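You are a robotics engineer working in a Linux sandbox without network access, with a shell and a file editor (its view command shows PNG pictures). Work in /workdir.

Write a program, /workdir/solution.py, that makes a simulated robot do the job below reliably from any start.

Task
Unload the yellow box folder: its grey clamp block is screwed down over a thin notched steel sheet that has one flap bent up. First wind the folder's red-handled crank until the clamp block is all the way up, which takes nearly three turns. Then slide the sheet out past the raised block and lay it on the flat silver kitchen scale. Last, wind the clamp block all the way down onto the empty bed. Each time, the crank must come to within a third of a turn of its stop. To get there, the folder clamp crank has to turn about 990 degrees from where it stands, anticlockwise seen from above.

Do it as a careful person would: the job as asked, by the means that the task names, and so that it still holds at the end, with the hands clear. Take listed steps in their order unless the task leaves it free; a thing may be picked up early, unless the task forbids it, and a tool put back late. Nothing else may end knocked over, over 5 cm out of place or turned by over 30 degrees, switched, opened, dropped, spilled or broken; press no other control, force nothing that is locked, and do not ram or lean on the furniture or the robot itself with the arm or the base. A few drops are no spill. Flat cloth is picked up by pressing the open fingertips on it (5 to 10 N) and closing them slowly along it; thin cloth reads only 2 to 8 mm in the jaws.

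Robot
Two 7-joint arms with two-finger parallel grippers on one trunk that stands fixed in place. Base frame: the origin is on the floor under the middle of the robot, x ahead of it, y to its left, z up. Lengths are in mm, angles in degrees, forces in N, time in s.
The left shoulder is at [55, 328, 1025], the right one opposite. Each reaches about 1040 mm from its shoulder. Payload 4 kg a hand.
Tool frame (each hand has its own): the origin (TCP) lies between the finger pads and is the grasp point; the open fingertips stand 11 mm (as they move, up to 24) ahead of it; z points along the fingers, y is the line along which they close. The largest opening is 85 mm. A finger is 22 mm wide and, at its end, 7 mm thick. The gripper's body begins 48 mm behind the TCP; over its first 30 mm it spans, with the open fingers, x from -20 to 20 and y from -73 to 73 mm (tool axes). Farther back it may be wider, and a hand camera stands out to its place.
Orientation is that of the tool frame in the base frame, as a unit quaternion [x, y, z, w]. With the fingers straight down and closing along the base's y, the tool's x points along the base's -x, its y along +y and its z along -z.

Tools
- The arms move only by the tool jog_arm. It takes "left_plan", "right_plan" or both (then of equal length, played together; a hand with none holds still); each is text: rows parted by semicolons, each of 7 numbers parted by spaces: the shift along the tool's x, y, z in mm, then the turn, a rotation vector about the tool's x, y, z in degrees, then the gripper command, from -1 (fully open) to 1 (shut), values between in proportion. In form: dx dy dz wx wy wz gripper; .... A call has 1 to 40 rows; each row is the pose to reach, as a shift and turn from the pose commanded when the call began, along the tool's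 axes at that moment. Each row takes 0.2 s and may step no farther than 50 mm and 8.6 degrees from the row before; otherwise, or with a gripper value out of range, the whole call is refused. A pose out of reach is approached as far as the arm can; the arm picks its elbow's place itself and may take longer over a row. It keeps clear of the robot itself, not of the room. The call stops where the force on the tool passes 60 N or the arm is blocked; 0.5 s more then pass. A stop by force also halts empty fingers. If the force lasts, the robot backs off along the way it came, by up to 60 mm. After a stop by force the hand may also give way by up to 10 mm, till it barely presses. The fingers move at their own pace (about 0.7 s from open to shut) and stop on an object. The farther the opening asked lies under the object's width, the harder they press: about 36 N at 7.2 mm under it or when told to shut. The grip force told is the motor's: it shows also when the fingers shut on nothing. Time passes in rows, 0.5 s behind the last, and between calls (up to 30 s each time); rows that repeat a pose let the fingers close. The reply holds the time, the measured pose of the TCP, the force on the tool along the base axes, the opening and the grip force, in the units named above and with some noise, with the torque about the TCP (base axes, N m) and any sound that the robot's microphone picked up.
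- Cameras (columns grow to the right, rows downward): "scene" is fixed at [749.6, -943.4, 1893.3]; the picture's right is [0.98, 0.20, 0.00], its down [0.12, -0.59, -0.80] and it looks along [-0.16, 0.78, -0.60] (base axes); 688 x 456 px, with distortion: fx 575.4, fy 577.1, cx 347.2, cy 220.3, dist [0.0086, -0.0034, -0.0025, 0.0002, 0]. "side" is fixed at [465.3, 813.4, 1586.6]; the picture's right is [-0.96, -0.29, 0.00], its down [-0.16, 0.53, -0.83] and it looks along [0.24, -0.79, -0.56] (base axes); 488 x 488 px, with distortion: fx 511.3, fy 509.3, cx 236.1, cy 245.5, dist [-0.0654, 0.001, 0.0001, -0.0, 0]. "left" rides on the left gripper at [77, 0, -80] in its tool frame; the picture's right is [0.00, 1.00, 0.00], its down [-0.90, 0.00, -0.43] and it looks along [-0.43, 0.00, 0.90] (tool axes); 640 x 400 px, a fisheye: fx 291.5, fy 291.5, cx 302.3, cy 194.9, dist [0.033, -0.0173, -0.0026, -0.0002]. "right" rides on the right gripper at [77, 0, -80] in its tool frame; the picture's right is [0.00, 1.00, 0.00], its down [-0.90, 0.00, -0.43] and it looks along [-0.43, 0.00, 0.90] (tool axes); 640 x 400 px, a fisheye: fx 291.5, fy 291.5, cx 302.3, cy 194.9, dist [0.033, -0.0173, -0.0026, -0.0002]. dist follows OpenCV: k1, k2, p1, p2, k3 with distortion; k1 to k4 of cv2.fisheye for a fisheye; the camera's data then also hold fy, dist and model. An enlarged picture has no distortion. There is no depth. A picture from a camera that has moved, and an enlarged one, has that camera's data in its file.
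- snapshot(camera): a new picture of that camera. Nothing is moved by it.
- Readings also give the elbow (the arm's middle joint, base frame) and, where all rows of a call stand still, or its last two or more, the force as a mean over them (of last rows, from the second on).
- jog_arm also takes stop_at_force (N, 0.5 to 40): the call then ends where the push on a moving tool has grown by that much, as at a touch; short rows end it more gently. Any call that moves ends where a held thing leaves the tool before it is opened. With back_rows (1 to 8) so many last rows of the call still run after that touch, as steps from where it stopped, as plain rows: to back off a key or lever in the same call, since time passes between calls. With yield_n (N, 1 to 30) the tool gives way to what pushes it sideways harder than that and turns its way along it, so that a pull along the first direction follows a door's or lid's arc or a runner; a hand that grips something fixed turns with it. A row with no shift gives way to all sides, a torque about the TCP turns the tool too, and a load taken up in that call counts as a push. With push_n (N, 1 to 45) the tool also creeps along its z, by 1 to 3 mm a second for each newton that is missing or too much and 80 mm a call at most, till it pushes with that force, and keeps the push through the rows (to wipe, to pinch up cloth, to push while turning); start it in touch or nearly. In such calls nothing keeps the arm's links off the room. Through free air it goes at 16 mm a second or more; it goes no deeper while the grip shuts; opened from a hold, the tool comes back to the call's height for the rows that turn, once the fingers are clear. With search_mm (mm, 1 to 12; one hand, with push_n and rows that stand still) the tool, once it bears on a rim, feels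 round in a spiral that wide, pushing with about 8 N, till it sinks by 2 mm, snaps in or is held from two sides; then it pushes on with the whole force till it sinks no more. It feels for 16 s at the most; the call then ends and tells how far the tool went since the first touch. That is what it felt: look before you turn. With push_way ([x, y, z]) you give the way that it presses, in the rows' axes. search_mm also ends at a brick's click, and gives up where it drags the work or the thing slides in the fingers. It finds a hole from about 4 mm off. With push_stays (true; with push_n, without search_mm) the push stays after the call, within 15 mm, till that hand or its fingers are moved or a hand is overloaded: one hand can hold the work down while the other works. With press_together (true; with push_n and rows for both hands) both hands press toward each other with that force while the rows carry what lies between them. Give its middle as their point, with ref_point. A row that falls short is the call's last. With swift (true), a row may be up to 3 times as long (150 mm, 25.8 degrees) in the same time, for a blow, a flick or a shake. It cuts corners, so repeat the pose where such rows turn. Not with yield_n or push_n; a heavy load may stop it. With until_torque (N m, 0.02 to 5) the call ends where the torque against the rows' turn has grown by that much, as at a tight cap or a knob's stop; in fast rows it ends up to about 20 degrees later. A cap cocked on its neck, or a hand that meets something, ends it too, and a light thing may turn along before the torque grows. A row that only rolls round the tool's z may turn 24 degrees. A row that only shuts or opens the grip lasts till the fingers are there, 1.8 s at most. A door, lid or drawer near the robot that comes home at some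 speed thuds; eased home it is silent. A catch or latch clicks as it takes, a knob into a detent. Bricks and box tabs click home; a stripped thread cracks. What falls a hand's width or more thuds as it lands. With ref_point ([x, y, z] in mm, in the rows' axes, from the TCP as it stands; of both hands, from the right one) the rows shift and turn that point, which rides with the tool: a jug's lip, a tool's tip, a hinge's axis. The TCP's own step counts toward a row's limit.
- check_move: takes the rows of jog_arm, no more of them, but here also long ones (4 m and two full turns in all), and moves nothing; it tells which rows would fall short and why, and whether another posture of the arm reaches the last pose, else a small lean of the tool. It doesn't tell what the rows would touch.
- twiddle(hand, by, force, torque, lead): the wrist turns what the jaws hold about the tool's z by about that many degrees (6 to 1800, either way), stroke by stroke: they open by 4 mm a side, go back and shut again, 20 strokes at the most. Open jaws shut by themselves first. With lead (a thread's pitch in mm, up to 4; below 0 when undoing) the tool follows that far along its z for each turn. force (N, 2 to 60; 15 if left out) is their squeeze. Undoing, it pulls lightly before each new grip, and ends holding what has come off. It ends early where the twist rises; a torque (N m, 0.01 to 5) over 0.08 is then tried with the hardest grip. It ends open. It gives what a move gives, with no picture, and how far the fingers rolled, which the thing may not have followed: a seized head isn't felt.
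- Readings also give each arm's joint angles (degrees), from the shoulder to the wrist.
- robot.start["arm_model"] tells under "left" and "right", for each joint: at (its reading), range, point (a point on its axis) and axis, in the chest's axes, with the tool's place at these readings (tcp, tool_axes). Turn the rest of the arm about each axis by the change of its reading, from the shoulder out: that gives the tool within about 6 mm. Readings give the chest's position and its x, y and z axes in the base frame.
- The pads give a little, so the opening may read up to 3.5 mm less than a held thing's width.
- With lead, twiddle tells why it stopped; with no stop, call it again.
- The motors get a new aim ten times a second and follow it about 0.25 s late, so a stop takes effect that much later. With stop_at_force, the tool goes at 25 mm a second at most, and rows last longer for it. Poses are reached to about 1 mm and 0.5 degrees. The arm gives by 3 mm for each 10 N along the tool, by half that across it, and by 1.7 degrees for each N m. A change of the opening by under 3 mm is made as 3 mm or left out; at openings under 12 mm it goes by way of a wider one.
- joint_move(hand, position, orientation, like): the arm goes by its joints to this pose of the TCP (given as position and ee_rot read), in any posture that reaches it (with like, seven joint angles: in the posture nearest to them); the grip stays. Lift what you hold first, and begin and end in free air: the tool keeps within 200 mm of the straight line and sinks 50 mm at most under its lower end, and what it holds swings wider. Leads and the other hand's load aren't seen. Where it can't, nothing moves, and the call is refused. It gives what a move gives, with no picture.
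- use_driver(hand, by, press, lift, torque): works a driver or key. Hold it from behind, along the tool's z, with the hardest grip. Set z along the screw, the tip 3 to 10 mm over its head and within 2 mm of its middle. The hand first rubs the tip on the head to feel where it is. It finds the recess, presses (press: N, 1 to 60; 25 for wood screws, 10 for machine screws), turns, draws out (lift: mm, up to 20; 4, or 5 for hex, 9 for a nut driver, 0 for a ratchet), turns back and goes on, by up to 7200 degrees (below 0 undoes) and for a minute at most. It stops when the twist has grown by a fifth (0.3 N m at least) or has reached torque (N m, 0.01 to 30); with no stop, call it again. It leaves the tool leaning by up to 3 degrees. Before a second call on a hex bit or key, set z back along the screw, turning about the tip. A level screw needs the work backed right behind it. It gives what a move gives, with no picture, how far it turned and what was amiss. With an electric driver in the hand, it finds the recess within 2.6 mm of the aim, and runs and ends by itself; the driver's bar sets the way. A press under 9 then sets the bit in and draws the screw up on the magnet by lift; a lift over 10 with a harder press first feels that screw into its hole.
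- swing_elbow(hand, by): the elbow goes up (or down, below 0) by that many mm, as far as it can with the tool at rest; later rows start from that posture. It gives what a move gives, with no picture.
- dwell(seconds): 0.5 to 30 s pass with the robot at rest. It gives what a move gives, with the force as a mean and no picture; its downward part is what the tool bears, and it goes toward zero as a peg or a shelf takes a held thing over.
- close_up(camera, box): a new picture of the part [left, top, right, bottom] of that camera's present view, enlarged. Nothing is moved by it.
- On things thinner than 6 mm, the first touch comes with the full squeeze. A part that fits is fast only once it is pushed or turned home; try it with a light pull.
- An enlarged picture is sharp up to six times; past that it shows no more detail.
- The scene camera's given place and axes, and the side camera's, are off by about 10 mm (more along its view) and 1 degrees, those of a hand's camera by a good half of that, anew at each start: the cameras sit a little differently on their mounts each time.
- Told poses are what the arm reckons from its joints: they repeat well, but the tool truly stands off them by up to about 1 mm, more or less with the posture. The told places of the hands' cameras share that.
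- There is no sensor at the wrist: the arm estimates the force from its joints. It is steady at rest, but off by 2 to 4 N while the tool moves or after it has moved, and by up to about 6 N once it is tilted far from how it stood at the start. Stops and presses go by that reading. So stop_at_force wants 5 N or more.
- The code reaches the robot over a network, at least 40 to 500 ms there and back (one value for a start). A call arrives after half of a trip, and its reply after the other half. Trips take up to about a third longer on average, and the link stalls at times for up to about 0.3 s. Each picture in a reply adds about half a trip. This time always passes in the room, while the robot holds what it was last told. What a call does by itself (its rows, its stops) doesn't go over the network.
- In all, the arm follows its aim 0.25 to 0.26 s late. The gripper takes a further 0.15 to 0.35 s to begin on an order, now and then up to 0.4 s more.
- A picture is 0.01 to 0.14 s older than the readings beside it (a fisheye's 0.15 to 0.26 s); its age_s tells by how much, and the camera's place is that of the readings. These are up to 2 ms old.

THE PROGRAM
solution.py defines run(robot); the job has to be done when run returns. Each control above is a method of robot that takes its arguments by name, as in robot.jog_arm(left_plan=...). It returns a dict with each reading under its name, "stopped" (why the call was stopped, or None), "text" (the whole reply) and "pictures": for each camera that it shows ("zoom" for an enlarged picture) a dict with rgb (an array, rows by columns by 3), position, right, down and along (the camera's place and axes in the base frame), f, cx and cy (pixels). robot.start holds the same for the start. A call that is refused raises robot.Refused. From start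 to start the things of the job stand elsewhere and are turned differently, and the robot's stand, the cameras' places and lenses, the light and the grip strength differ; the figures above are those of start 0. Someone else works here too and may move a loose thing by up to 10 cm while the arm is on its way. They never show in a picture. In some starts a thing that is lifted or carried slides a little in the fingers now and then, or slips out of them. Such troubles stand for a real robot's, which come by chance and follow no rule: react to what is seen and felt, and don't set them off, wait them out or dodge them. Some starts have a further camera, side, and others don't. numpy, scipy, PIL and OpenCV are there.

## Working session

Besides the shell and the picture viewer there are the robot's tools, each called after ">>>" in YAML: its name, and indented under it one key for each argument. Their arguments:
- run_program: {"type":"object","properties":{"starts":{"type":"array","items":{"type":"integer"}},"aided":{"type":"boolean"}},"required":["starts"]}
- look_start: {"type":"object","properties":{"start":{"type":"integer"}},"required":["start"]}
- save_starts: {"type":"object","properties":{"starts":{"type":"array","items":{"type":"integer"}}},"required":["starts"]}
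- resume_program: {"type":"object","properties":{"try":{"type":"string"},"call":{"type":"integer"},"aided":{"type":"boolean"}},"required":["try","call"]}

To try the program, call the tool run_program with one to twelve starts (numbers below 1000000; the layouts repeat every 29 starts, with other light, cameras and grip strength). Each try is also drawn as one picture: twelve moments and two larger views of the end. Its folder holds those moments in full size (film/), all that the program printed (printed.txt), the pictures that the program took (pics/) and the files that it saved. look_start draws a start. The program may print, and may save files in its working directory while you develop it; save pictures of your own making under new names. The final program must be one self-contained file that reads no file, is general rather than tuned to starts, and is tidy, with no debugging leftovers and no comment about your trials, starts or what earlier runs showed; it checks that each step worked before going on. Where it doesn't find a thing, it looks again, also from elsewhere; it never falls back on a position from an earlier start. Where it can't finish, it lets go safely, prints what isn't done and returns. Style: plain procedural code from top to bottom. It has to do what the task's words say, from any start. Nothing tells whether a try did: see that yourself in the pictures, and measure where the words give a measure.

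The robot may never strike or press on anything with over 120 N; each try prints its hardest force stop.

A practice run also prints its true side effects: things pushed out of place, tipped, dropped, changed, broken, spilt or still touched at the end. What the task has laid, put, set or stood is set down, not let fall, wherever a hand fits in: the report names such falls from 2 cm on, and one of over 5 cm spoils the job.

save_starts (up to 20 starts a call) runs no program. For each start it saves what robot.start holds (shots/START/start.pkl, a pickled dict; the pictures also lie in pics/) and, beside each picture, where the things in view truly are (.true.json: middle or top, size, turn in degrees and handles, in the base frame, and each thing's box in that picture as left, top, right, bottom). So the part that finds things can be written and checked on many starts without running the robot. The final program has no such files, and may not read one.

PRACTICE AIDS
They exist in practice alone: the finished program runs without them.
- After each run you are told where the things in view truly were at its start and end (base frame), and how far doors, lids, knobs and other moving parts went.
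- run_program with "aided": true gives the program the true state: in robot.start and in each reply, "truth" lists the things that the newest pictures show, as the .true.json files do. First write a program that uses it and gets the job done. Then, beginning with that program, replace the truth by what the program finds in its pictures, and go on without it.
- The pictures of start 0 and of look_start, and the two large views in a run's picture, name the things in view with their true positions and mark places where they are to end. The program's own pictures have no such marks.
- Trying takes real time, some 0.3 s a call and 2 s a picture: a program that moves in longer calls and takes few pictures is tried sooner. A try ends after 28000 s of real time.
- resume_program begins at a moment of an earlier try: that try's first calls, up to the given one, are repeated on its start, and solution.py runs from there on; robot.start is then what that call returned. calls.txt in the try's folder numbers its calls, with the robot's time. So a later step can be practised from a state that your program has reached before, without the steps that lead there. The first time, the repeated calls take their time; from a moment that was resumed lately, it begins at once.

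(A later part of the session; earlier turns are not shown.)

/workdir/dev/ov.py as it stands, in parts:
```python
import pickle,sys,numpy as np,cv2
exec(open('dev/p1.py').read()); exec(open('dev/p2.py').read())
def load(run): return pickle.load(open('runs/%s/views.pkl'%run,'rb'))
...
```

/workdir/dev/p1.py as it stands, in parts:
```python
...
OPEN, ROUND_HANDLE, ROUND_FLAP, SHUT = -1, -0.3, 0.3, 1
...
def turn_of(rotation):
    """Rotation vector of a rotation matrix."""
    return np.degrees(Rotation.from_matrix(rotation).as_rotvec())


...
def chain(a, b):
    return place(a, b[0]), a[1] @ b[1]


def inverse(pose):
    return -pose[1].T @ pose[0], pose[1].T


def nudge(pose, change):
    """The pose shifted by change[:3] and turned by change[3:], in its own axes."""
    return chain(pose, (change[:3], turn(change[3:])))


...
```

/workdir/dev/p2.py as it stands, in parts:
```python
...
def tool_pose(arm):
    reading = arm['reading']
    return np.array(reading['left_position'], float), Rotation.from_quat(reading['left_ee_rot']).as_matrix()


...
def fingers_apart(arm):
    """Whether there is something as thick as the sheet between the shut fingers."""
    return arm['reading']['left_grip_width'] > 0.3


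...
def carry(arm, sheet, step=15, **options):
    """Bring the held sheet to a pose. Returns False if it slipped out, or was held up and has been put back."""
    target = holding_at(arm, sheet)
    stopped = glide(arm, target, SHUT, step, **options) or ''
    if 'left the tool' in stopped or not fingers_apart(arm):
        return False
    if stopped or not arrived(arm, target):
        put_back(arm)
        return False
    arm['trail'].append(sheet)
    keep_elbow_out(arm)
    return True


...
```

>>> run_program:
  starts: [29003]
  aided: true

```text
start 29003: the program ran to its end; ended at 190 s after 89 calls; force stops 0; side effects: none; picture: runs/027_start29003/film.png
truly, at the start (base frame, mm): folder clamp crank middle [869.0, 130.0, 1141.0], turned to 90.0 degrees (shut 0.0, open 1080.0); notched steel blank middle [780.0, 130.0, 961.0], turned 90.0 degrees; kitchen scale middle [810.0, -330.0, 869.0], turned 0.0 degrees; folder apron lever middle [690.0, 130.0, 942.0], turned to -0.0 degrees (shut 0.0, open 93.0); long flap middle [702.0, 130.0, 961.0], turned to 0.0 degrees (shut 0.0, open 90.0); end flap middle [780.0, 220.0, 984.0], turned to 90.0 degrees (shut 0.0, open 90.0)
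truly, at the end (base frame, mm): folder clamp crank middle [832.0, 93.0, 1139.0], turned to 0.3 degrees (shut 0.0, open 1080.0); notched steel blank middle [793.0, -321.0, 879.0], turned 55.0 degrees; kitchen scale middle [810.0, -330.0, 869.0], turned 0.0 degrees; folder apron lever middle [690.0, 130.0, 942.0], turned to -0.0 degrees (shut 0.0, open 93.0); folder clamp finger middle [828.0, 130.0, 987.0], slid to 0.0 (shut 0.0, open 24.0); long flap middle [729.0, -276.0, 878.0], turned to -0.0 degrees (shut 0.0, open 90.0); end flap middle [727.0, -414.0, 879.0], turned to 1.0 degrees (shut 0.0, open 90.0)
truly, parts that move: folder clamp crank turns from 0 (shut) to 1080 (open) degrees: 90 at the start, 0.3 to 1079.6 on the way, 0.3 at the end; folder apron lever turns from 0 (shut) to 93 (open) degrees: -0 at the start, -0 to -0 on the way, -0 at the end; long flap turns from 0 (shut) to 90 (open) degrees: 0 at the start, 0 to 0 on the way, -0 at the end; end flap turns from 0 (shut) to 90 (open) degrees: 90 at the start, 1 to 90 on the way, 1 at the end; end flap turns from 0 (shut) to 90 (open) degrees: 90 at the start, 90 to 90 on the way, 90 at the end; folder clamp finger slides from 0 (shut) to 24 (open) mm: 2 at the start, 0 to 24 on the way, 0 at the end; end flap turns from 0 (shut) to 90 (open) degrees: 1 at the start, 1 to 1 on the way, 1 at the end; long flap turns from 0 (shut) to 90 (open) degrees: 0 at the start, 0 to 0 on the way, -0 at the end
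Done: the sheet lies on the scale and the clamp block is down on the empty bed.
```

```bash
cd /workdir && cat > solution.py <<'E'
def run(robot):
    print(robot.start['stopped'])
    print(robot.start['text'])
E
```

```text
(no output)
```

>>> resume_program:
  try: "026_start29003"
  call: 81
  aided: true

```text
start 29003: the program ran to its end; ended at 172 s after 0 calls; force stops 0; side effects: brake screw is still touched; picture: runs/028_start29003/film.png
truly, at the start (base frame, mm): folder clamp crank middle [869.0, 130.0, 1141.0], turned to 90.0 degrees (shut 0.0, open 1080.0); notched steel blank middle [780.0, 130.0, 961.0], turned 90.0 degrees; kitchen scale middle [810.0, -330.0, 869.0], turned 0.0 degrees; folder apron lever middle [690.0, 130.0, 942.0], turned to -0.0 degrees (shut 0.0, open 93.0); long flap middle [702.0, 130.0, 961.0], turned to 0.0 degrees (shut 0.0, open 90.0); end flap middle [780.0, 220.0, 984.0], turned to 90.0 degrees (shut 0.0, open 90.0)
truly, at the end (base frame, mm): folder clamp crank middle [798.0, 146.0, 1145.0], turned to 245.2 degrees (shut 0.0, open 1080.0); notched steel blank middle [792.0, -318.0, 878.0], turned 56.0 degrees; kitchen scale middle [810.0, -330.0, 869.0], turned 0.0 degrees; folder clamp finger middle [828.0, 130.0, 993.0], slid to 5.4 (shut 0.0, open 24.0); folder apron lever middle [690.0, 130.0, 942.0], turned to -0.0 degrees (shut 0.0, open 93.0); long flap middle [728.0, -273.0, 878.0], turned to -0.0 degrees (shut 0.0, open 90.0); end flap middle [728.0, -411.0, 879.0], turned to 1.0 degrees (shut 0.0, open 90.0)
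truly, parts that move: folder clamp crank turns from 0 (shut) to 1080 (open) degrees: 90 at the start, 90 to 1079.8 on the way, 245.2 at the end; folder apron lever turns from 0 (shut) to 93 (open) degrees: -0 at the start, -0 to -0 on the way, -0 at the end; long flap turns from 0 (shut) to 90 (open) degrees: 0 at the start, 0 to 0 on the way, -0 at the end; end flap turns from 0 (shut) to 90 (open) degrees: 90 at the start, 1 to 90 on the way, 1 at the end; end flap turns from 0 (shut) to 90 (open) degrees: 90 at the start, 90 to 90 on the way, 90 at the end; folder clamp finger slides from 0 (shut) to 24 (open) mm: 2 at the start, 2 to 24 on the way, 5.4 at the end; end flap turns from 0 (shut) to 90 (open) degrees: 1 at the start, 1 to 1 on the way, 1 at the end; long flap turns from 0 (shut) to 90 (open) degrees: 0 at the start, 0 to 0 on the way, -0 at the end
stopped in row 4 (left hand): the held thing left the tool; the commanded pose is now the measured one
time_s: 171.7
left_position: [749.5, 163.4, 1194.4]
left_ee_rot: [0.884, -0.063, 0.461, 0.031]
left_ft_force: [2.0, -0.8, -1.4]
left_moment: [0.12, -0.53, 0.04]
left_grip_width: 22.8
left_grasp_force: 22.6
left_joint angles: [-18.5, 62.4, -113.6, 76.9, 112.2, 85.2, -52.2]
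left_elbow: [406.0, 461.1, 1224.9]
right_position: [374.3, -335.2, 1129.6]
right_ee_rot: [0.0, 1.0, 0.002, 0.0]
right_ft_force: [-0.8, -0.4, 2.6]
right_moment: [0.06, -0.24, -0.06]
right_grip_width: 85.2
right_grasp_force: 0.0
right_joint angles: [104.3, -27.7, 70.2, 92.7, 26.0, 96.5, 146.7]
right_elbow: [115.8, -512.0, 1400.0]
left joints allow a turn about the tool's z of: [230.0, -150.0]
chest position: [0.1, -0.1, 1024.7]
chest axes: [[1.0, 0.0, -0.0001], [0.0, 1.0, 0.0], [0.0001, 0.0, 1.0]]
stopped in row 4 (left hand): the held thing left the tool; the commanded pose is now the measured one
```

```bash
cd /workdir && cp dev/final.py solution.py && grep -E "^(2[0-9]|4[4-9]|5[0-9]|7[0-9]|8[0-4]) jog" runs/027_start29003/log.txt | cut -c1-110; echo; grep -l "left the tool" runs/*/log.txt; grep -h "left the tool" runs/*/log.txt | cut -c1-260; ls runs/*/log.txt | wc -l; echo; cat dev/drop.py
```

```text
20 jog_a t41 p[913.2, 129.6, 1191.2] F[-4.2, -0.5, -3.4] w23.1/22.0 q[4, 64, -101, 26, 110, 68, -25] ey314 ez1
21 jog_a t44 p[828.2, 204.0, 1193.9] F[3.7, -2.1, -4.1] w22.8/22.8 q[-18, 63, -108, 61, 109, 76, -41] ey456 ez
22 jog_a t47 p[743.1, 136.1, 1196.4] F[-6.2, 4.4, -7.6] w23.1/22.8 q[-16, 58, -107, 75, 108, 83, -57] ey438 ez
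23 jog_a t50 p[828.3, 57.3, 1199.2] F[-5.9, -1.5, -6.5] w23.1/22.4 q[3, 61, -100, 47, 114, 77, -45] ey325 ez12
24 jog_a t52 p[913.6, 124.6, 1201.3] F[3.1, -6.4, -3.1] w23.1/21.8 q[7, 63, -102, 22, 112, 68, -23] ey299 ez12
25 jog_a t55 p[828.0, 204.2, 1203.7] F[2.4, -2.2, -3.6] w23.1/22.8 q[-18, 62, -107, 60, 108, 75, -40] ey454 ez
26 jog_a t58 p[743.5, 137.0, 1206.1] F[-5.2, 5.9, -4.2] w23.1/22.9 q[-16, 56, -106, 74, 107, 82, -56] ey436 ez
27 jog_a t61 p[828.0, 57.4, 1208.4] F[-6.5, -1.3, -2.9] w23.1/22.7 q[4, 60, -99, 46, 112, 77, -44] ey320 ez124
28 jog_a t64 p[912.7, 124.7, 1210.1] F[1.5, -8.7, -2.6] w23.7/21.7 q[8, 62, -101, 19, 110, 68, -21] ey290 ez12
29 jog_a t67 p[827.8, 204.0, 1212.4] F[3.0, -4.6, -3.8] w23.1/22.6 q[-17, 60, -106, 58, 106, 75, -39] ey450 ez
44 jog_a t94 p[754.3, 219.2, 992.0] F[-3.1, -0.9, -0.2] w30.0/0.0 q[-27, 72, -93, 101, 129, 77, -82] ey522 ez1
45 jog_a t95 p[753.9, 219.6, 991.7] F[-2.7, -1.7, -1.2] w1.2/16.0 q[-27, 72, -93, 100, 128, 77, -82] ey521 ez1
46 jog_a t96 p[754.4, 221.2, 994.3] F[-2.9, -1.7, -2.7] w1.2/15.9 q[-27, 72, -93, 100, 128, 77, -82] ey521 ez1
47 jog_a t102 p[623.8, 221.9, 995.1] F[-1.6, -1.6, -3.3] w1.2/16.0 q[-30, 68, -98, 124, 124, 90, -98] ey534 ez
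48 jog_a t105 p[623.0, 219.6, 1042.1] F[-3.7, -1.5, -3.5] w1.2/15.8 q[-31, 63, -103, 120, 117, 89, -93] ey534 
50 jog_a t110 p[625.6, -90.2, 1041.3] F[-2.1, -3.1, -3.2] w1.2/15.1 q[19, 65, -86, 82, 121, 98, -96] ey220 ez1
51 jog_a t113 p[713.0, -157.4, 1030.0] F[-3.5, -2.7, -3.3] w1.2/16.0 q[6, 72, -92, 74, 118, 60, -56] ey299 ez1
52 jog_a t115 p[713.3, -158.0, 960.8] F[-2.7, -1.7, -2.4] w1.2/15.4 q[5, 78, -89, 78, 126, 57, -63] ey303 ez11
54 jog_a t118 p[822.5, -231.0, 960.7] F[-2.7, -0.1, -3.1] w1.2/15.4 q[22, 82, -89, 36, 112, 45, -34] ey185 ez1
55 jog_a t119 p[822.6, -230.9, 931.6] F[-4.4, -1.4, -3.4] w1.2/16.1 q[22, 84, -89, 38, 116, 44, -38] ey188 ez1
57 jog_a t122 p[823.1, -232.0, 909.4] F[-4.8, -1.2, -2.8] w1.2/16.0 q[21, 86, -88, 39, 117, 42, -39] ey191 ez1
58 jog_a t124 p[823.1, -232.0, 909.7] F[-5.0, -1.4, -2.5] w20.8/0.1 q[21, 86, -88, 39, 117, 42, -39] ey191 ez1
59 jog_a t125 p[809.4, -222.3, 966.0] F[-3.6, -1.5, -0.8] w20.8/0.0 q[19, 81, -89, 44, 115, 47, -39] ey206 ez1
70 jog_a t145 p[829.4, 57.4, 1213.9] F[-2.2, -1.4, -0.6] w56.0/0.1 q[4, 60, -100, 44, 112, 77, -42] ey317 ez12
71 jog_a t146 p[829.2, 57.6, 1214.2] F[-3.1, 0.1, -1.4] w22.8/22.3 q[5, 60, -100, 44, 112, 77, -42] ey314 ez12
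72 jog_a t149 p[742.5, 128.7, 1212.0] F[-2.2, -5.6, -1.6] w22.8/23.3 q[-15, 57, -108, 73, 108, 83, -55] ey432 
73 jog_a t152 p[824.7, 203.8, 1210.2] F[-4.9, -1.2, -3.9] w22.8/23.2 q[-17, 61, -108, 60, 108, 76, -39] ey452 
74 jog_a t155 p[914.7, 135.1, 1208.3] F[4.3, 2.5, 0.9] w22.8/21.7 q[6, 62, -101, 21, 110, 68, -22] ey301 ez122
75 jog_a t158 p[830.6, 57.9, 1205.9] F[1.7, -2.1, -0.7] w22.8/22.8 q[4, 61, -101, 46, 114, 77, -43] ey321 ez12
76 jog_a t160 p[740.3, 127.6, 1203.7] F[-3.3, -7.1, -1.6] w22.8/23.1 q[-15, 58, -109, 75, 109, 84, -56] ey434 
77 jog_a t163 p[824.7, 203.6, 1201.9] F[-7.1, -1.8, -0.7] w22.8/22.8 q[-18, 62, -108, 61, 109, 76, -40] ey455 
78 jog_a t166 p[914.3, 134.3, 1199.9] F[1.1, 1.5, -1.7] w22.8/22.1 q[5, 63, -102, 24, 111, 68, -24] ey310 ez12
79 jog_a t169 p[831.0, 57.8, 1197.5] F[3.1, -1.1, -1.5] w22.8/23.1 q[3, 62, -101, 47, 114, 77, -44] ey324 ez12
80 jog_a t172 p[740.4, 127.4, 1195.4] F[-3.6, -5.6, -1.1] w22.8/22.5 q[-15, 60, -109, 76, 110, 84, -56] ey435 
81 jog_a t175 p[824.6, 203.9, 1193.8] F[-6.8, 0.0, -2.2] w22.8/22.6 q[-18, 64, -110, 62, 111, 77, -41] ey457 e
82 jog_a t178 p[913.9, 134.1, 1191.8] F[1.3, 4.1, -1.9] w22.8/22.2 q[4, 64, -103, 27, 112, 69, -25] ey318 ez12
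83 jog_a t179 p[890.8, 80.8, 1190.3] F[3.0, 0.5, -2.3] w23.7/21.6 q[7, 64, -102, 30, 115, 71, -32] ey295 ez121
84 jog_a t183 p[826.3, 58.1, 1189.6] F[-1.3, -1.0, -2.2] w22.8/22.7 q[2, 63, -103, 50, 116, 78, -46] ey330 ez1

runs/012_start0/log.txt
runs/012_start2/log.txt
runs/012_start256/log.txt
runs/013_start7/log.txt
19 jog_a t47 p[663.5, 279.3, 1199.0] F[0.9, 1.9, 1.6] w0.0/25.8 q[14, 6, 7, 96, 13, 24, -17] ey324 stopped in row 7 (left hand): the held thing left the tool; the commanded pose is now the measured one  now331.2 sheet[680.0, 330.0, 960.0] y90.0 t0
31 jog_a t72 p[650.5, 271.5, 1208.0] F[-0.2, 2.7, 1.6] w0.0/29.0 q[-6, 5, -16, 96, 20, 26, -22] ey339 stopped in row 8 (left hand): the held thing left the tool; the commanded pose is now the measured one  now682.9 sheet[680.0, 330.0, 960.0] y90.0 t0
43 jog_a t96 p[660.3, 278.3, 1214.2] F[-0.2, 1.9, 0.4] w0.0/28.5 q[-4, 6, -14, 93, 20, 28, -22] ey339 stopped in row 9 (left hand): the held thing left the tool; the commanded pose is now the measured one  now1049.9 sheet[680.0, 330.0, 960.0] y90.0 t0
93 jog_a t201 p[669.5, 385.6, 1204.2] F[-0.4, 0.7, 0.0] w0.0/29.0 q[22, 7, 36, 95, -32, 28, 33] ey315 stopped in row 7 (left hand): the held thing left the tool; the commanded pose is now the measured one  now562.6 sheet[689.0, -120.0, 878.0] y55.0 t0
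105 jog_a t225 p[660.6, 377.8, 1195.7] F[-1.4, 1.8, -1.6] w0.0/28.2 q[42, 8, 58, 98, -38, 28, 38] ey294 stopped in row 8 (left hand): the held thing left the tool; the commanded pose is now the measured one  now211.9 sheet[689.0, -120.0, 878.0] y55.0 t0
19 jog_a t45 p[581.3, 145.5, 1197.4] F[-3.1, 0.0, 3.6] w0.0/32.7 q[14, 1, -15, 102, 37, 30, -46] ey334 stopped in row 3 (left hand): the held thing left the tool; the commanded pose is now the measured one  now299.3 sheet[630.0, 180.0, 960.0] y90.0 t0
31 jog_a t70 p[586.2, 137.0, 1206.5] F[-2.7, 0.4, 3.3] w0.0/29.7 q[0, 2, -31, 99, 38, 32, -46] ey336 stopped in row 11 (left hand): the held thing left the tool; the commanded pose is now the measured one  now666.4 sheet[630.0, 180.0, 960.0] y90.0 t0
43 jog_a t95 p[581.2, 145.3, 1215.0] F[-2.5, 1.1, 4.0] w0.0/32.9 q[0, 1, -29, 98, 33, 33, -41] ey336 stopped in row 9 (left hand): the held thing left the tool; the commanded pose is now the measured one  now1019.4 sheet[630.0, 180.0, 960.0] y90.0 t0
94 jog_a t197 p[605.7, 229.1, 1204.1] F[0.4, -1.8, 4.9] w0.0/30.9 q[49, -2, 35, 103, 16, 25, -18] ey342 stopped in row 6 (left hand): the held thing left the tool; the commanded pose is now the measured one  now575.6 sheet[639.0, -269.0, 878.0] y55.0 t0
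106 jog_a t222 p[607.4, 230.2, 1196.2] F[-0.4, -1.5, 3.9] w0.0/33.0 q[79, -4, 63, 105, 24, 23, -25] ey356 stopped in row 9 (left hand): the held thing left the tool; the commanded pose is now the measured one  now214.0 sheet[639.0, -269.0, 878.0] y55.0 t0
19 jog_a t48 p[659.6, 188.0, 1195.3] F[0.4, 1.2, -0.3] w0.0/24.1 q[20, 9, 1, 94, 30, 27, -36] ey313 stopped in row 6 (left hand): the held thing left the tool; the commanded pose is now the measured one  now323.3 sheet[680.0, 230.0, 960.0] y90.0 t0
31 jog_a t74 p[660.7, 185.8, 1202.7] F[1.5, -0.5, 0.0] w0.0/24.5 q[7, 9, -15, 92, 34, 30, -39] ey327 stopped in row 9 (left hand): the held thing left the tool; the commanded pose is now the measured one  now685.5 sheet[680.0, 230.0, 960.0] y90.0 t0
43 jog_a t100 p[661.7, 185.4, 1210.5] F[-0.9, 0.7, 1.5] w0.0/25.7 q[8, 9, -15, 90, 34, 31, -39] ey326 stopped in row 9 (left hand): the held thing left the tool; the commanded pose is now the measured one  now1046.2 sheet[680.0, 230.0, 960.0] y90.0 t0
67 jog_a t157 p[701.7, 258.8, 1204.5] F[0.7, 0.7, 0.3] w21.6/29.2 q[43, 13, 42, 90, -10, 25, 2] ey268 stopped in row 10 (left hand): the held thing left the tool; the commanded pose is now the measured one  now713.8 sheet[643.0, -120.0, 878.0] y55.0 t0
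92


# ======== artificial drops (practice only)
_D={'n':0,'done':False}
def _tamper(r,name,k):
    if name!='jog_arm' or _D['done']: return k
    import inspect
    names=[f.function for f in inspect.stack()]
    if 'carry' not in names or 'let_go' in names: return k
    _D['n']+=1
    s=[x for x in r.start['truth'] if x['name']=='notched steel blank'][0]['centre']
    key=(int(round((s[1]-130)/50))+5*int(round((s[0]-630)/50)))
    n,frac=_DROPS[key]
    if _D['n']!=n: return k
    rows=[row.split() for row in k['left_plan'].split(';')]
    cut=max(1,int(len(rows)*frac)); rows=rows[:cut]
    last=rows[-1][:6]
    rows+= [last+['0.8']]*6
    k2=dict(k,left_plan=';'.join(' '.join(x) for x in rows[-40:])); k2.pop('stop_at_force',None)
    rr=r.jog_arm(**k2); _D['done']=True
    _LOG.append('!!!! dropped in carry %d at %.2f: %s'%(n,frac,rr['stopped']))
    print('artificial drop',n,frac)
    return dict(left_plan=';'.join(['0 0 0 0 0 0 1']*4))
_P.tamper=_tamper
# key = row (py) + 5 * column (px)
_DROPS={0:(2,0.5),1:(2,0.6),2:(4,0.5),3:(4,0.65),4:(4,0.85),5:(2,0.4),6:(3,0.5),7:(2,0.8),9:(2,1.0),11:(4,0.55),12:(4,0.75),13:(7,0.5),15:(6,0.5),18:(3,1.0)}
```

```bash
cd /workdir && python3 - <<'E'
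p='dev/p2.py'
s=open(p).read()
old="""    stopped = glide(arm, target, SHUT, step, **options) or ''
    if 'left the tool' in stopped or not fingers_apart(arm):
        return False
"""
new="""    stopped = glide(arm, target, SHUT, step, **options)
    if stopped:
        glide(arm, tool_pose(arm), SHUT)
    if not fingers_apart(arm):
        return False
"""
assert s.count(old)==1
open(p,'w').write(s.replace(old,new))
E
cat > dev/alarm.py <<'E'

# ======== faked "left the tool" stop while the sheet is still held (practice only)
_A={'n':0}
_glide=glide
def glide(arm,target,grip,step=30,**options):
    import inspect
    if inspect.stack()[1].function=='carry':
        _A['n']+=1
        s=[x for x in arm['robot'].start['truth'] if x['name']=='notched steel blank'][0]['centre']
        if _A['n']=={130:4,180:5,230:7,280:2,330:8}[int(round(s[1]))]:
            start=tool_pose(arm); shift,rotation=chain(inverse(start),target)
            _glide(arm,nudge(start,0.6*np.concatenate([shift,turn_of(rotation)])),grip,step,**options)
            print('faked stop in carry',_A['n'])
            return 'stopped in row 4 (left hand): the held thing left the tool'
    return _glide(arm,target,grip,step,**options)
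E
cat dev/p1.py dev/p2.py dev/hook.py dev/alarm.py > solution.py && python3 -m py_compile solution.py && echo ok
```

```text
ok
```

>>> run_program:
  starts: [3,2,19,21,7]
  aided: true

```text
start 3: the program ran to its end; ended at 269 s after 109 calls; force stops 0; side effects: none; picture: runs/029_start3/film.png
truly, at the start (base frame, mm): folder clamp crank middle [869.0, 130.0, 1141.0], turned to 90.0 degrees (shut 0.0, open 1080.0); notched steel blank middle [780.0, 130.0, 961.0], turned 90.0 degrees; kitchen scale middle [810.0, -330.0, 869.0], turned 0.0 degrees; folder apron lever middle [690.0, 130.0, 942.0], turned to -0.0 degrees (shut 0.0, open 93.0); long flap middle [702.0, 130.0, 961.0], turned to 0.0 degrees (shut 0.0, open 90.0); end flap middle [780.0, 220.0, 984.0], turned to 90.0 degrees (shut 0.0, open 90.0)
truly, at the end (base frame, mm): folder clamp crank middle [832.0, 93.0, 1139.0], turned to 0.3 degrees (shut 0.0, open 1080.0); notched steel blank middle [792.0, -319.0, 879.0], turned 55.0 degrees; kitchen scale middle [810.0, -330.0, 869.0], turned 0.0 degrees; folder apron lever middle [690.0, 130.0, 942.0], turned to -0.0 degrees (shut 0.0, open 93.0); folder clamp finger middle [828.0, 130.0, 987.0], slid to 0.0 (shut 0.0, open 24.0); long flap middle [728.0, -273.0, 878.0], turned to -0.0 degrees (shut 0.0, open 90.0); end flap middle [726.0, -411.0, 879.0], turned to 1.0 degrees (shut 0.0, open 90.0)
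truly, parts that move: folder clamp crank turns from 0 (shut) to 1080 (open) degrees: 90 at the start, 0.3 to 1080 on the way, 0.3 at the end; folder apron lever turns from 0 (shut) to 93 (open) degrees: -0 at the start, -0 to -0 on the way, -0 at the end; long flap turns from 0 (shut) to 90 (open) degrees: 0 at the start, 0 to 0 on the way, -0 at the end; end flap turns from 0 (shut) to 90 (open) degrees: 90 at the start, 1 to 90 on the way, 1 at the end; end flap turns from 0 (shut) to 90 (open) degrees: 90 at the start, 90 to 90 on the way, 90 at the end; folder clamp finger slides from 0 (shut) to 24 (open) mm: 2 at the start, 0 to 24 on the way, 0 at the end; end flap turns from 0 (shut) to 90 (open) degrees: 1 at the start, 1 to 1 on the way, 1 at the end; long flap turns from 0 (shut) to 90 (open) degrees: 0 at the start, 0 to 0 on the way, -0 at the end
faked stop in carry 4
Done: the sheet lies on the scale and the clamp block is down on the empty bed.

start 2: the program ran to its end; ended at 245 s after 114 calls; force stops 0; side effects: none; picture: runs/029_start2/film.png
truly, at the start (base frame, mm): folder clamp crank middle [719.0, 180.0, 1141.0], turned to 90.0 degrees (shut 0.0, open 1080.0); notched steel blank middle [630.0, 180.0, 961.0], turned 90.0 degrees; kitchen scale middle [660.0, -280.0, 869.0], turned 0.0 degrees; long flap middle [552.0, 180.0, 961.0], turned to 0.0 degrees (shut 0.0, open 90.0); folder apron lever middle [540.0, 180.0, 942.0], turned to -0.0 degrees (shut 0.0, open 93.0); end flap middle [630.0, 270.0, 984.0], turned to 90.0 degrees (shut 0.0, open 90.0); folder clamp finger middle [678.0, 180.0, 989.0], slid to 2.0 (shut 0.0, open 24.0); long flap middle [709.0, 180.0, 962.0], turned to 3.2 degrees (shut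 0.0, open 90.0); end flap middle [630.0, 67.0, 961.0], turned to 1.0 degrees (shut 0.0, open 90.0); kitchen scale tare button middle [715.0, -366.0, 879.0], slid to -0.0 (shut 0.0, open 2.0)
truly, at the end (base frame, mm): folder clamp crank middle [682.0, 143.0, 1139.0], turned to -0.0 degrees (shut 0.0, open 1080.0); notched steel blank middle [641.0, -269.0, 879.0], turned 56.0 degrees; kitchen scale middle [660.0, -280.0, 869.0], turned 0.0 degrees; end flap middle [577.0, -362.0, 879.0], turned to 1.0 degrees (shut 0.0, open 90.0); long flap middle [576.0, -224.0, 879.0], turned to -0.0 degrees (shut 0.0, open 90.0); folder apron lever middle [540.0, 180.0, 942.0], turned to -0.0 degrees (shut 0.0, open 93.0); folder clamp finger middle [678.0, 180.0, 987.0], slid to -0.0 (shut 0.0, open 24.0); end flap middle [692.0, -194.0, 902.0], turned to 89.5 degrees (shut 0.0, open 90.0); long flap middle [705.0, -313.0, 880.0], turned to 3.2 degrees (shut 0.0, open 90.0); kitchen scale tare button middle [715.0, -366.0, 879.0], slid to -0.0 (shut 0.0, open 2.0)
truly, parts that move: folder clamp crank turns from 0 (shut) to 1080 (open) degrees: 90 at the start, -0 to 1080 on the way, -0 at the end; long flap turns from 0 (shut) to 90 (open) degrees: 0 at the start, 0 to 0 on the way, -0 at the end; folder apron lever turns from 0 (shut) to 93 (open) degrees: -0 at the start, -0 to -0 on the way, -0 at the end; end flap turns from 0 (shut) to 90 (open) degrees: 90 at the start, 90 to 90 on the way, 90 at the end; folder clamp finger slides from 0 (shut) to 24 (open) mm: 2 at the start, -0 to 24 on the way, -0 at the end; long flap turns from 0 (shut) to 90 (open) degrees: 3.2 at the start, 3.2 to 3.2 on the way, 3.2 at the end; end flap turns from 0 (shut) to 90 (open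) degrees: 1 at the start, 1 to 1 on the way, 1 at the end; kitchen scale tare button slides from 0 (shut) to 2 (open) mm: -0 at the start, -0 to -0 on the way, -0 at the end
faked stop in carry 5
Done: the sheet lies on the scale and the clamp block is down on the empty bed.

start 19: the program ran to its end; ended at 284 s after 119 calls; force stops 0; side effects: none; picture: runs/029_start19/film.png
truly, at the start (base frame, mm): folder clamp crank middle [769.0, 230.0, 1141.0], turned to 90.0 degrees (shut 0.0, open 1080.0); notched steel blank middle [680.0, 230.0, 961.0], turned 90.0 degrees; kitchen scale middle [710.0, -230.0, 869.0], turned 0.0 degrees; long flap middle [602.0, 230.0, 961.0], turned to 0.0 degrees (shut 0.0, open 90.0); folder apron lever middle [590.0, 230.0, 942.0], turned to -0.0 degrees (shut 0.0, open 93.0); end flap middle [680.0, 320.0, 984.0], turned to 90.0 degrees (shut 0.0, open 90.0); folder clamp finger middle [728.0, 230.0, 989.0], slid to 2.0 (shut 0.0, open 24.0); end flap middle [680.0, 117.0, 961.0], turned to 1.0 degrees (shut 0.0, open 90.0); long flap middle [759.0, 230.0, 962.0], turned to 3.2 degrees (shut 0.0, open 90.0)
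truly, at the end (base frame, mm): folder clamp crank middle [732.0, 193.0, 1139.0], turned to -0.0 degrees (shut 0.0, open 1080.0); notched steel blank middle [689.0, -219.0, 879.0], turned 56.0 degrees; kitchen scale middle [710.0, -230.0, 869.0], turned 0.0 degrees; end flap middle [625.0, -312.0, 879.0], turned to 1.0 degrees (shut 0.0, open 90.0); long flap middle [624.0, -174.0, 879.0], turned to -0.0 degrees (shut 0.0, open 90.0); folder apron lever middle [590.0, 230.0, 942.0], turned to -0.0 degrees (shut 0.0, open 93.0); folder clamp finger middle [728.0, 230.0, 987.0], slid to -0.0 (shut 0.0, open 24.0)
truly, parts that move: folder clamp crank turns from 0 (shut) to 1080 (open) degrees: 90 at the start, -0 to 1080 on the way, -0 at the end; long flap turns from 0 (shut) to 90 (open) degrees: 0 at the start, 0 to 0 on the way, -0 at the end; folder apron lever turns from 0 (shut) to 93 (open) degrees: -0 at the start, -0 to -0 on the way, -0 at the end; end flap turns from 0 (shut) to 90 (open) degrees: 90 at the start, 90 to 90 on the way, 90 at the end; folder clamp finger slides from 0 (shut) to 24 (open) mm: 2 at the start, -0 to 24 on the way, -0 at the end; end flap turns from 0 (shut) to 90 (open) degrees: 1 at the start, 1 to 1 on the way, 1 at the end; long flap turns from 0 (shut) to 90 (open) degrees: 3.2 at the start, 3.2 to 3.2 on the way, 3.2 at the end; end flap turns from 0 (shut) to 90 (open) degrees: 90 at the start, 1 to 90 on the way, 1 at the end
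faked stop in carry 7
Done: the sheet lies on the scale and the clamp block is down on the empty bed.

start 21: the program ran to its end; ended at 204 s after 104 calls; force stops 0; side effects: none; picture: runs/029_start21/film.png
truly, at the start (base frame, mm): folder clamp crank middle [819.0, 280.0, 1141.0], turned to 90.0 degrees (shut 0.0, open 1080.0); notched steel blank middle [730.0, 280.0, 961.0], turned 90.0 degrees; kitchen scale middle [760.0, -180.0, 869.0], turned 0.0 degrees; long flap middle [652.0, 280.0, 961.0], turned to 0.0 degrees (shut 0.0, open 90.0); folder apron lever middle [640.0, 280.0, 942.0], turned to -0.0 degrees (shut 0.0, open 93.0); end flap middle [730.0, 370.0, 984.0], turned to 90.0 degrees (shut 0.0, open 90.0); end flap middle [730.0, 167.0, 961.0], turned to 1.0 degrees (shut 0.0, open 90.0); folder clamp finger middle [778.0, 280.0, 989.0], slid to 2.0 (shut 0.0, open 24.0)
truly, at the end (base frame, mm): folder clamp crank middle [782.0, 243.0, 1139.0], turned to 0.3 degrees (shut 0.0, open 1080.0); notched steel blank middle [738.0, -169.0, 879.0], turned 55.0 degrees; kitchen scale middle [760.0, -180.0, 869.0], turned 0.0 degrees; end flap middle [674.0, -262.0, 879.0], turned to 1.0 degrees (shut 0.0, open 90.0); folder apron lever middle [640.0, 280.0, 942.0], turned to -0.0 degrees (shut 0.0, open 93.0); folder clamp finger middle [778.0, 280.0, 987.0], slid to 0.0 (shut 0.0, open 24.0); long flap middle [674.0, -124.0, 878.0], turned to -0.0 degrees (shut 0.0, open 90.0)
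truly, parts that move: folder clamp crank turns from 0 (shut) to 1080 (open) degrees: 90 at the start, 0.2 to 1079.5 on the way, 0.3 at the end; long flap turns from 0 (shut) to 90 (open) degrees: 0 at the start, 0 to 0 on the way, -0 at the end; folder apron lever turns from 0 (shut) to 93 (open) degrees: -0 at the start, -0 to -0 on the way, -0 at the end; end flap turns from 0 (shut) to 90 (open) degrees: 90 at the start, 90 to 90 on the way, 90 at the end; end flap turns from 0 (shut) to 90 (open) degrees: 1 at the start, 1 to 1 on the way, 1 at the end; folder clamp finger slides from 0 (shut) to 24 (open) mm: 2 at the start, 0 to 24 on the way, 0 at the end; end flap turns from 0 (shut) to 90 (open) degrees: 90 at the start, 1 to 90 on the way, 1 at the end; long flap turns from 0 (shut) to 90 (open) degrees: 0 at the start, 0 to 0 on the way, -0 at the end
faked stop in carry 2
Done: the sheet lies on the scale and the clamp block is down on the empty bed.

start 7: the program ran to its end; ended at 264 s after 120 calls; force stops 0; side effects: none; picture: runs/029_start7/film.png
truly, at the start (base frame, mm): folder clamp crank middle [719.0, 330.0, 1141.0], turned to 90.0 degrees (shut 0.0, open 1080.0); notched steel blank middle [630.0, 330.0, 961.0], turned 90.0 degrees; kitchen scale middle [660.0, -130.0, 869.0], turned 0.0 degrees; long flap middle [552.0, 330.0, 961.0], turned to 0.0 degrees (shut 0.0, open 90.0); folder apron lever middle [540.0, 330.0, 942.0], turned to -0.0 degrees (shut 0.0, open 93.0); end flap middle [630.0, 420.0, 984.0], turned to 90.0 degrees (shut 0.0, open 90.0); end flap middle [630.0, 217.0, 961.0], turned to 1.0 degrees (shut 0.0, open 90.0); folder clamp finger middle [678.0, 330.0, 989.0], slid to 2.0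 (shut 0.0, open 24.0); long flap middle [709.0, 330.0, 962.0], turned to 3.2 degrees (shut 0.0, open 90.0); batch card middle [610.0, -590.0, 860.0], turned -90.0 degrees; kitchen scale tare button middle [715.0, -216.0, 879.0], slid to -0.0 (shut 0.0, open 2.0)
truly, at the end (base frame, mm): folder clamp crank middle [682.0, 293.0, 1139.0], turned to 0.0 degrees (shut 0.0, open 1080.0); notched steel blank middle [639.0, -118.0, 879.0], turned 55.0 degrees; kitchen scale middle [660.0, -130.0, 869.0], turned 0.0 degrees; end flap middle [574.0, -211.0, 879.0], turned to 1.0 degrees (shut 0.0, open 90.0); folder apron lever middle [540.0, 330.0, 942.0], turned to -0.0 degrees (shut 0.0, open 93.0); folder clamp finger middle [678.0, 330.0, 987.0], slid to -0.0 (shut 0.0, open 24.0); long flap middle [575.0, -73.0, 879.0], turned to -0.0 degrees (shut 0.0, open 90.0); batch card middle [610.0, -590.0, 860.0], turned -90.0 degrees; kitchen scale tare button middle [715.0, -216.0, 879.0], slid to -0.0 (shut 0.0, open 2.0); long flap middle [703.0, -163.0, 880.0], turned to 3.2 degrees (shut 0.0, open 90.0)
truly, parts that move: folder clamp crank turns from 0 (shut) to 1080 (open) degrees: 90 at the start, -0 to 1080 on the way, 0 at the end; long flap turns from 0 (shut) to 90 (open) degrees: 0 at the start, 0 to 0 on the way, -0 at the end; folder apron lever turns from 0 (shut) to 93 (open) degrees: -0 at the start, -0 to -0 on the way, -0 at the end; end flap turns from 0 (shut) to 90 (open) degrees: 90 at the start, 90 to 90 on the way, 90 at the end; end flap turns from 0 (shut) to 90 (open) degrees: 1 at the start, 1 to 1 on the way, 1 at the end; folder clamp finger slides from 0 (shut) to 24 (open) mm: 2 at the start, -0 to 24 on the way, -0 at the end; long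 flap turns from 0 (shut) to 90 (open) degrees: 3.2 at the start, 3.2 to 3.2 on the way, 3.2 at the end; kitchen scale tare button slides from 0 (shut) to 2 (open) mm: -0 at the start, -0 to -0 on the way, -0 at the end
faked stop in carry 8
Done: the sheet lies on the scale and the clamp block is down on the empty bed.
```

```bash
cd /workdir && cat dev/p1.py dev/p2.py > solution.py && python3 -m py_compile solution.py && diff dev/final.py solution.py; cp solution.py dev/final.py; awk 'length>120' solution.py | wc -l; grep -c "truth\|pickle\|_LOG\|inspect" solution.py
```

```text
695,696c695,698
<     stopped = glide(arm, target, SHUT, step, **options) or ''
<     if 'left the tool' in stopped or not fingers_apart(arm):
---
>     stopped = glide(arm, target, SHUT, step, **options)
>     if stopped:
>         glide(arm, tool_pose(arm), SHUT)
>     if not fingers_apart(arm):
0
0
```

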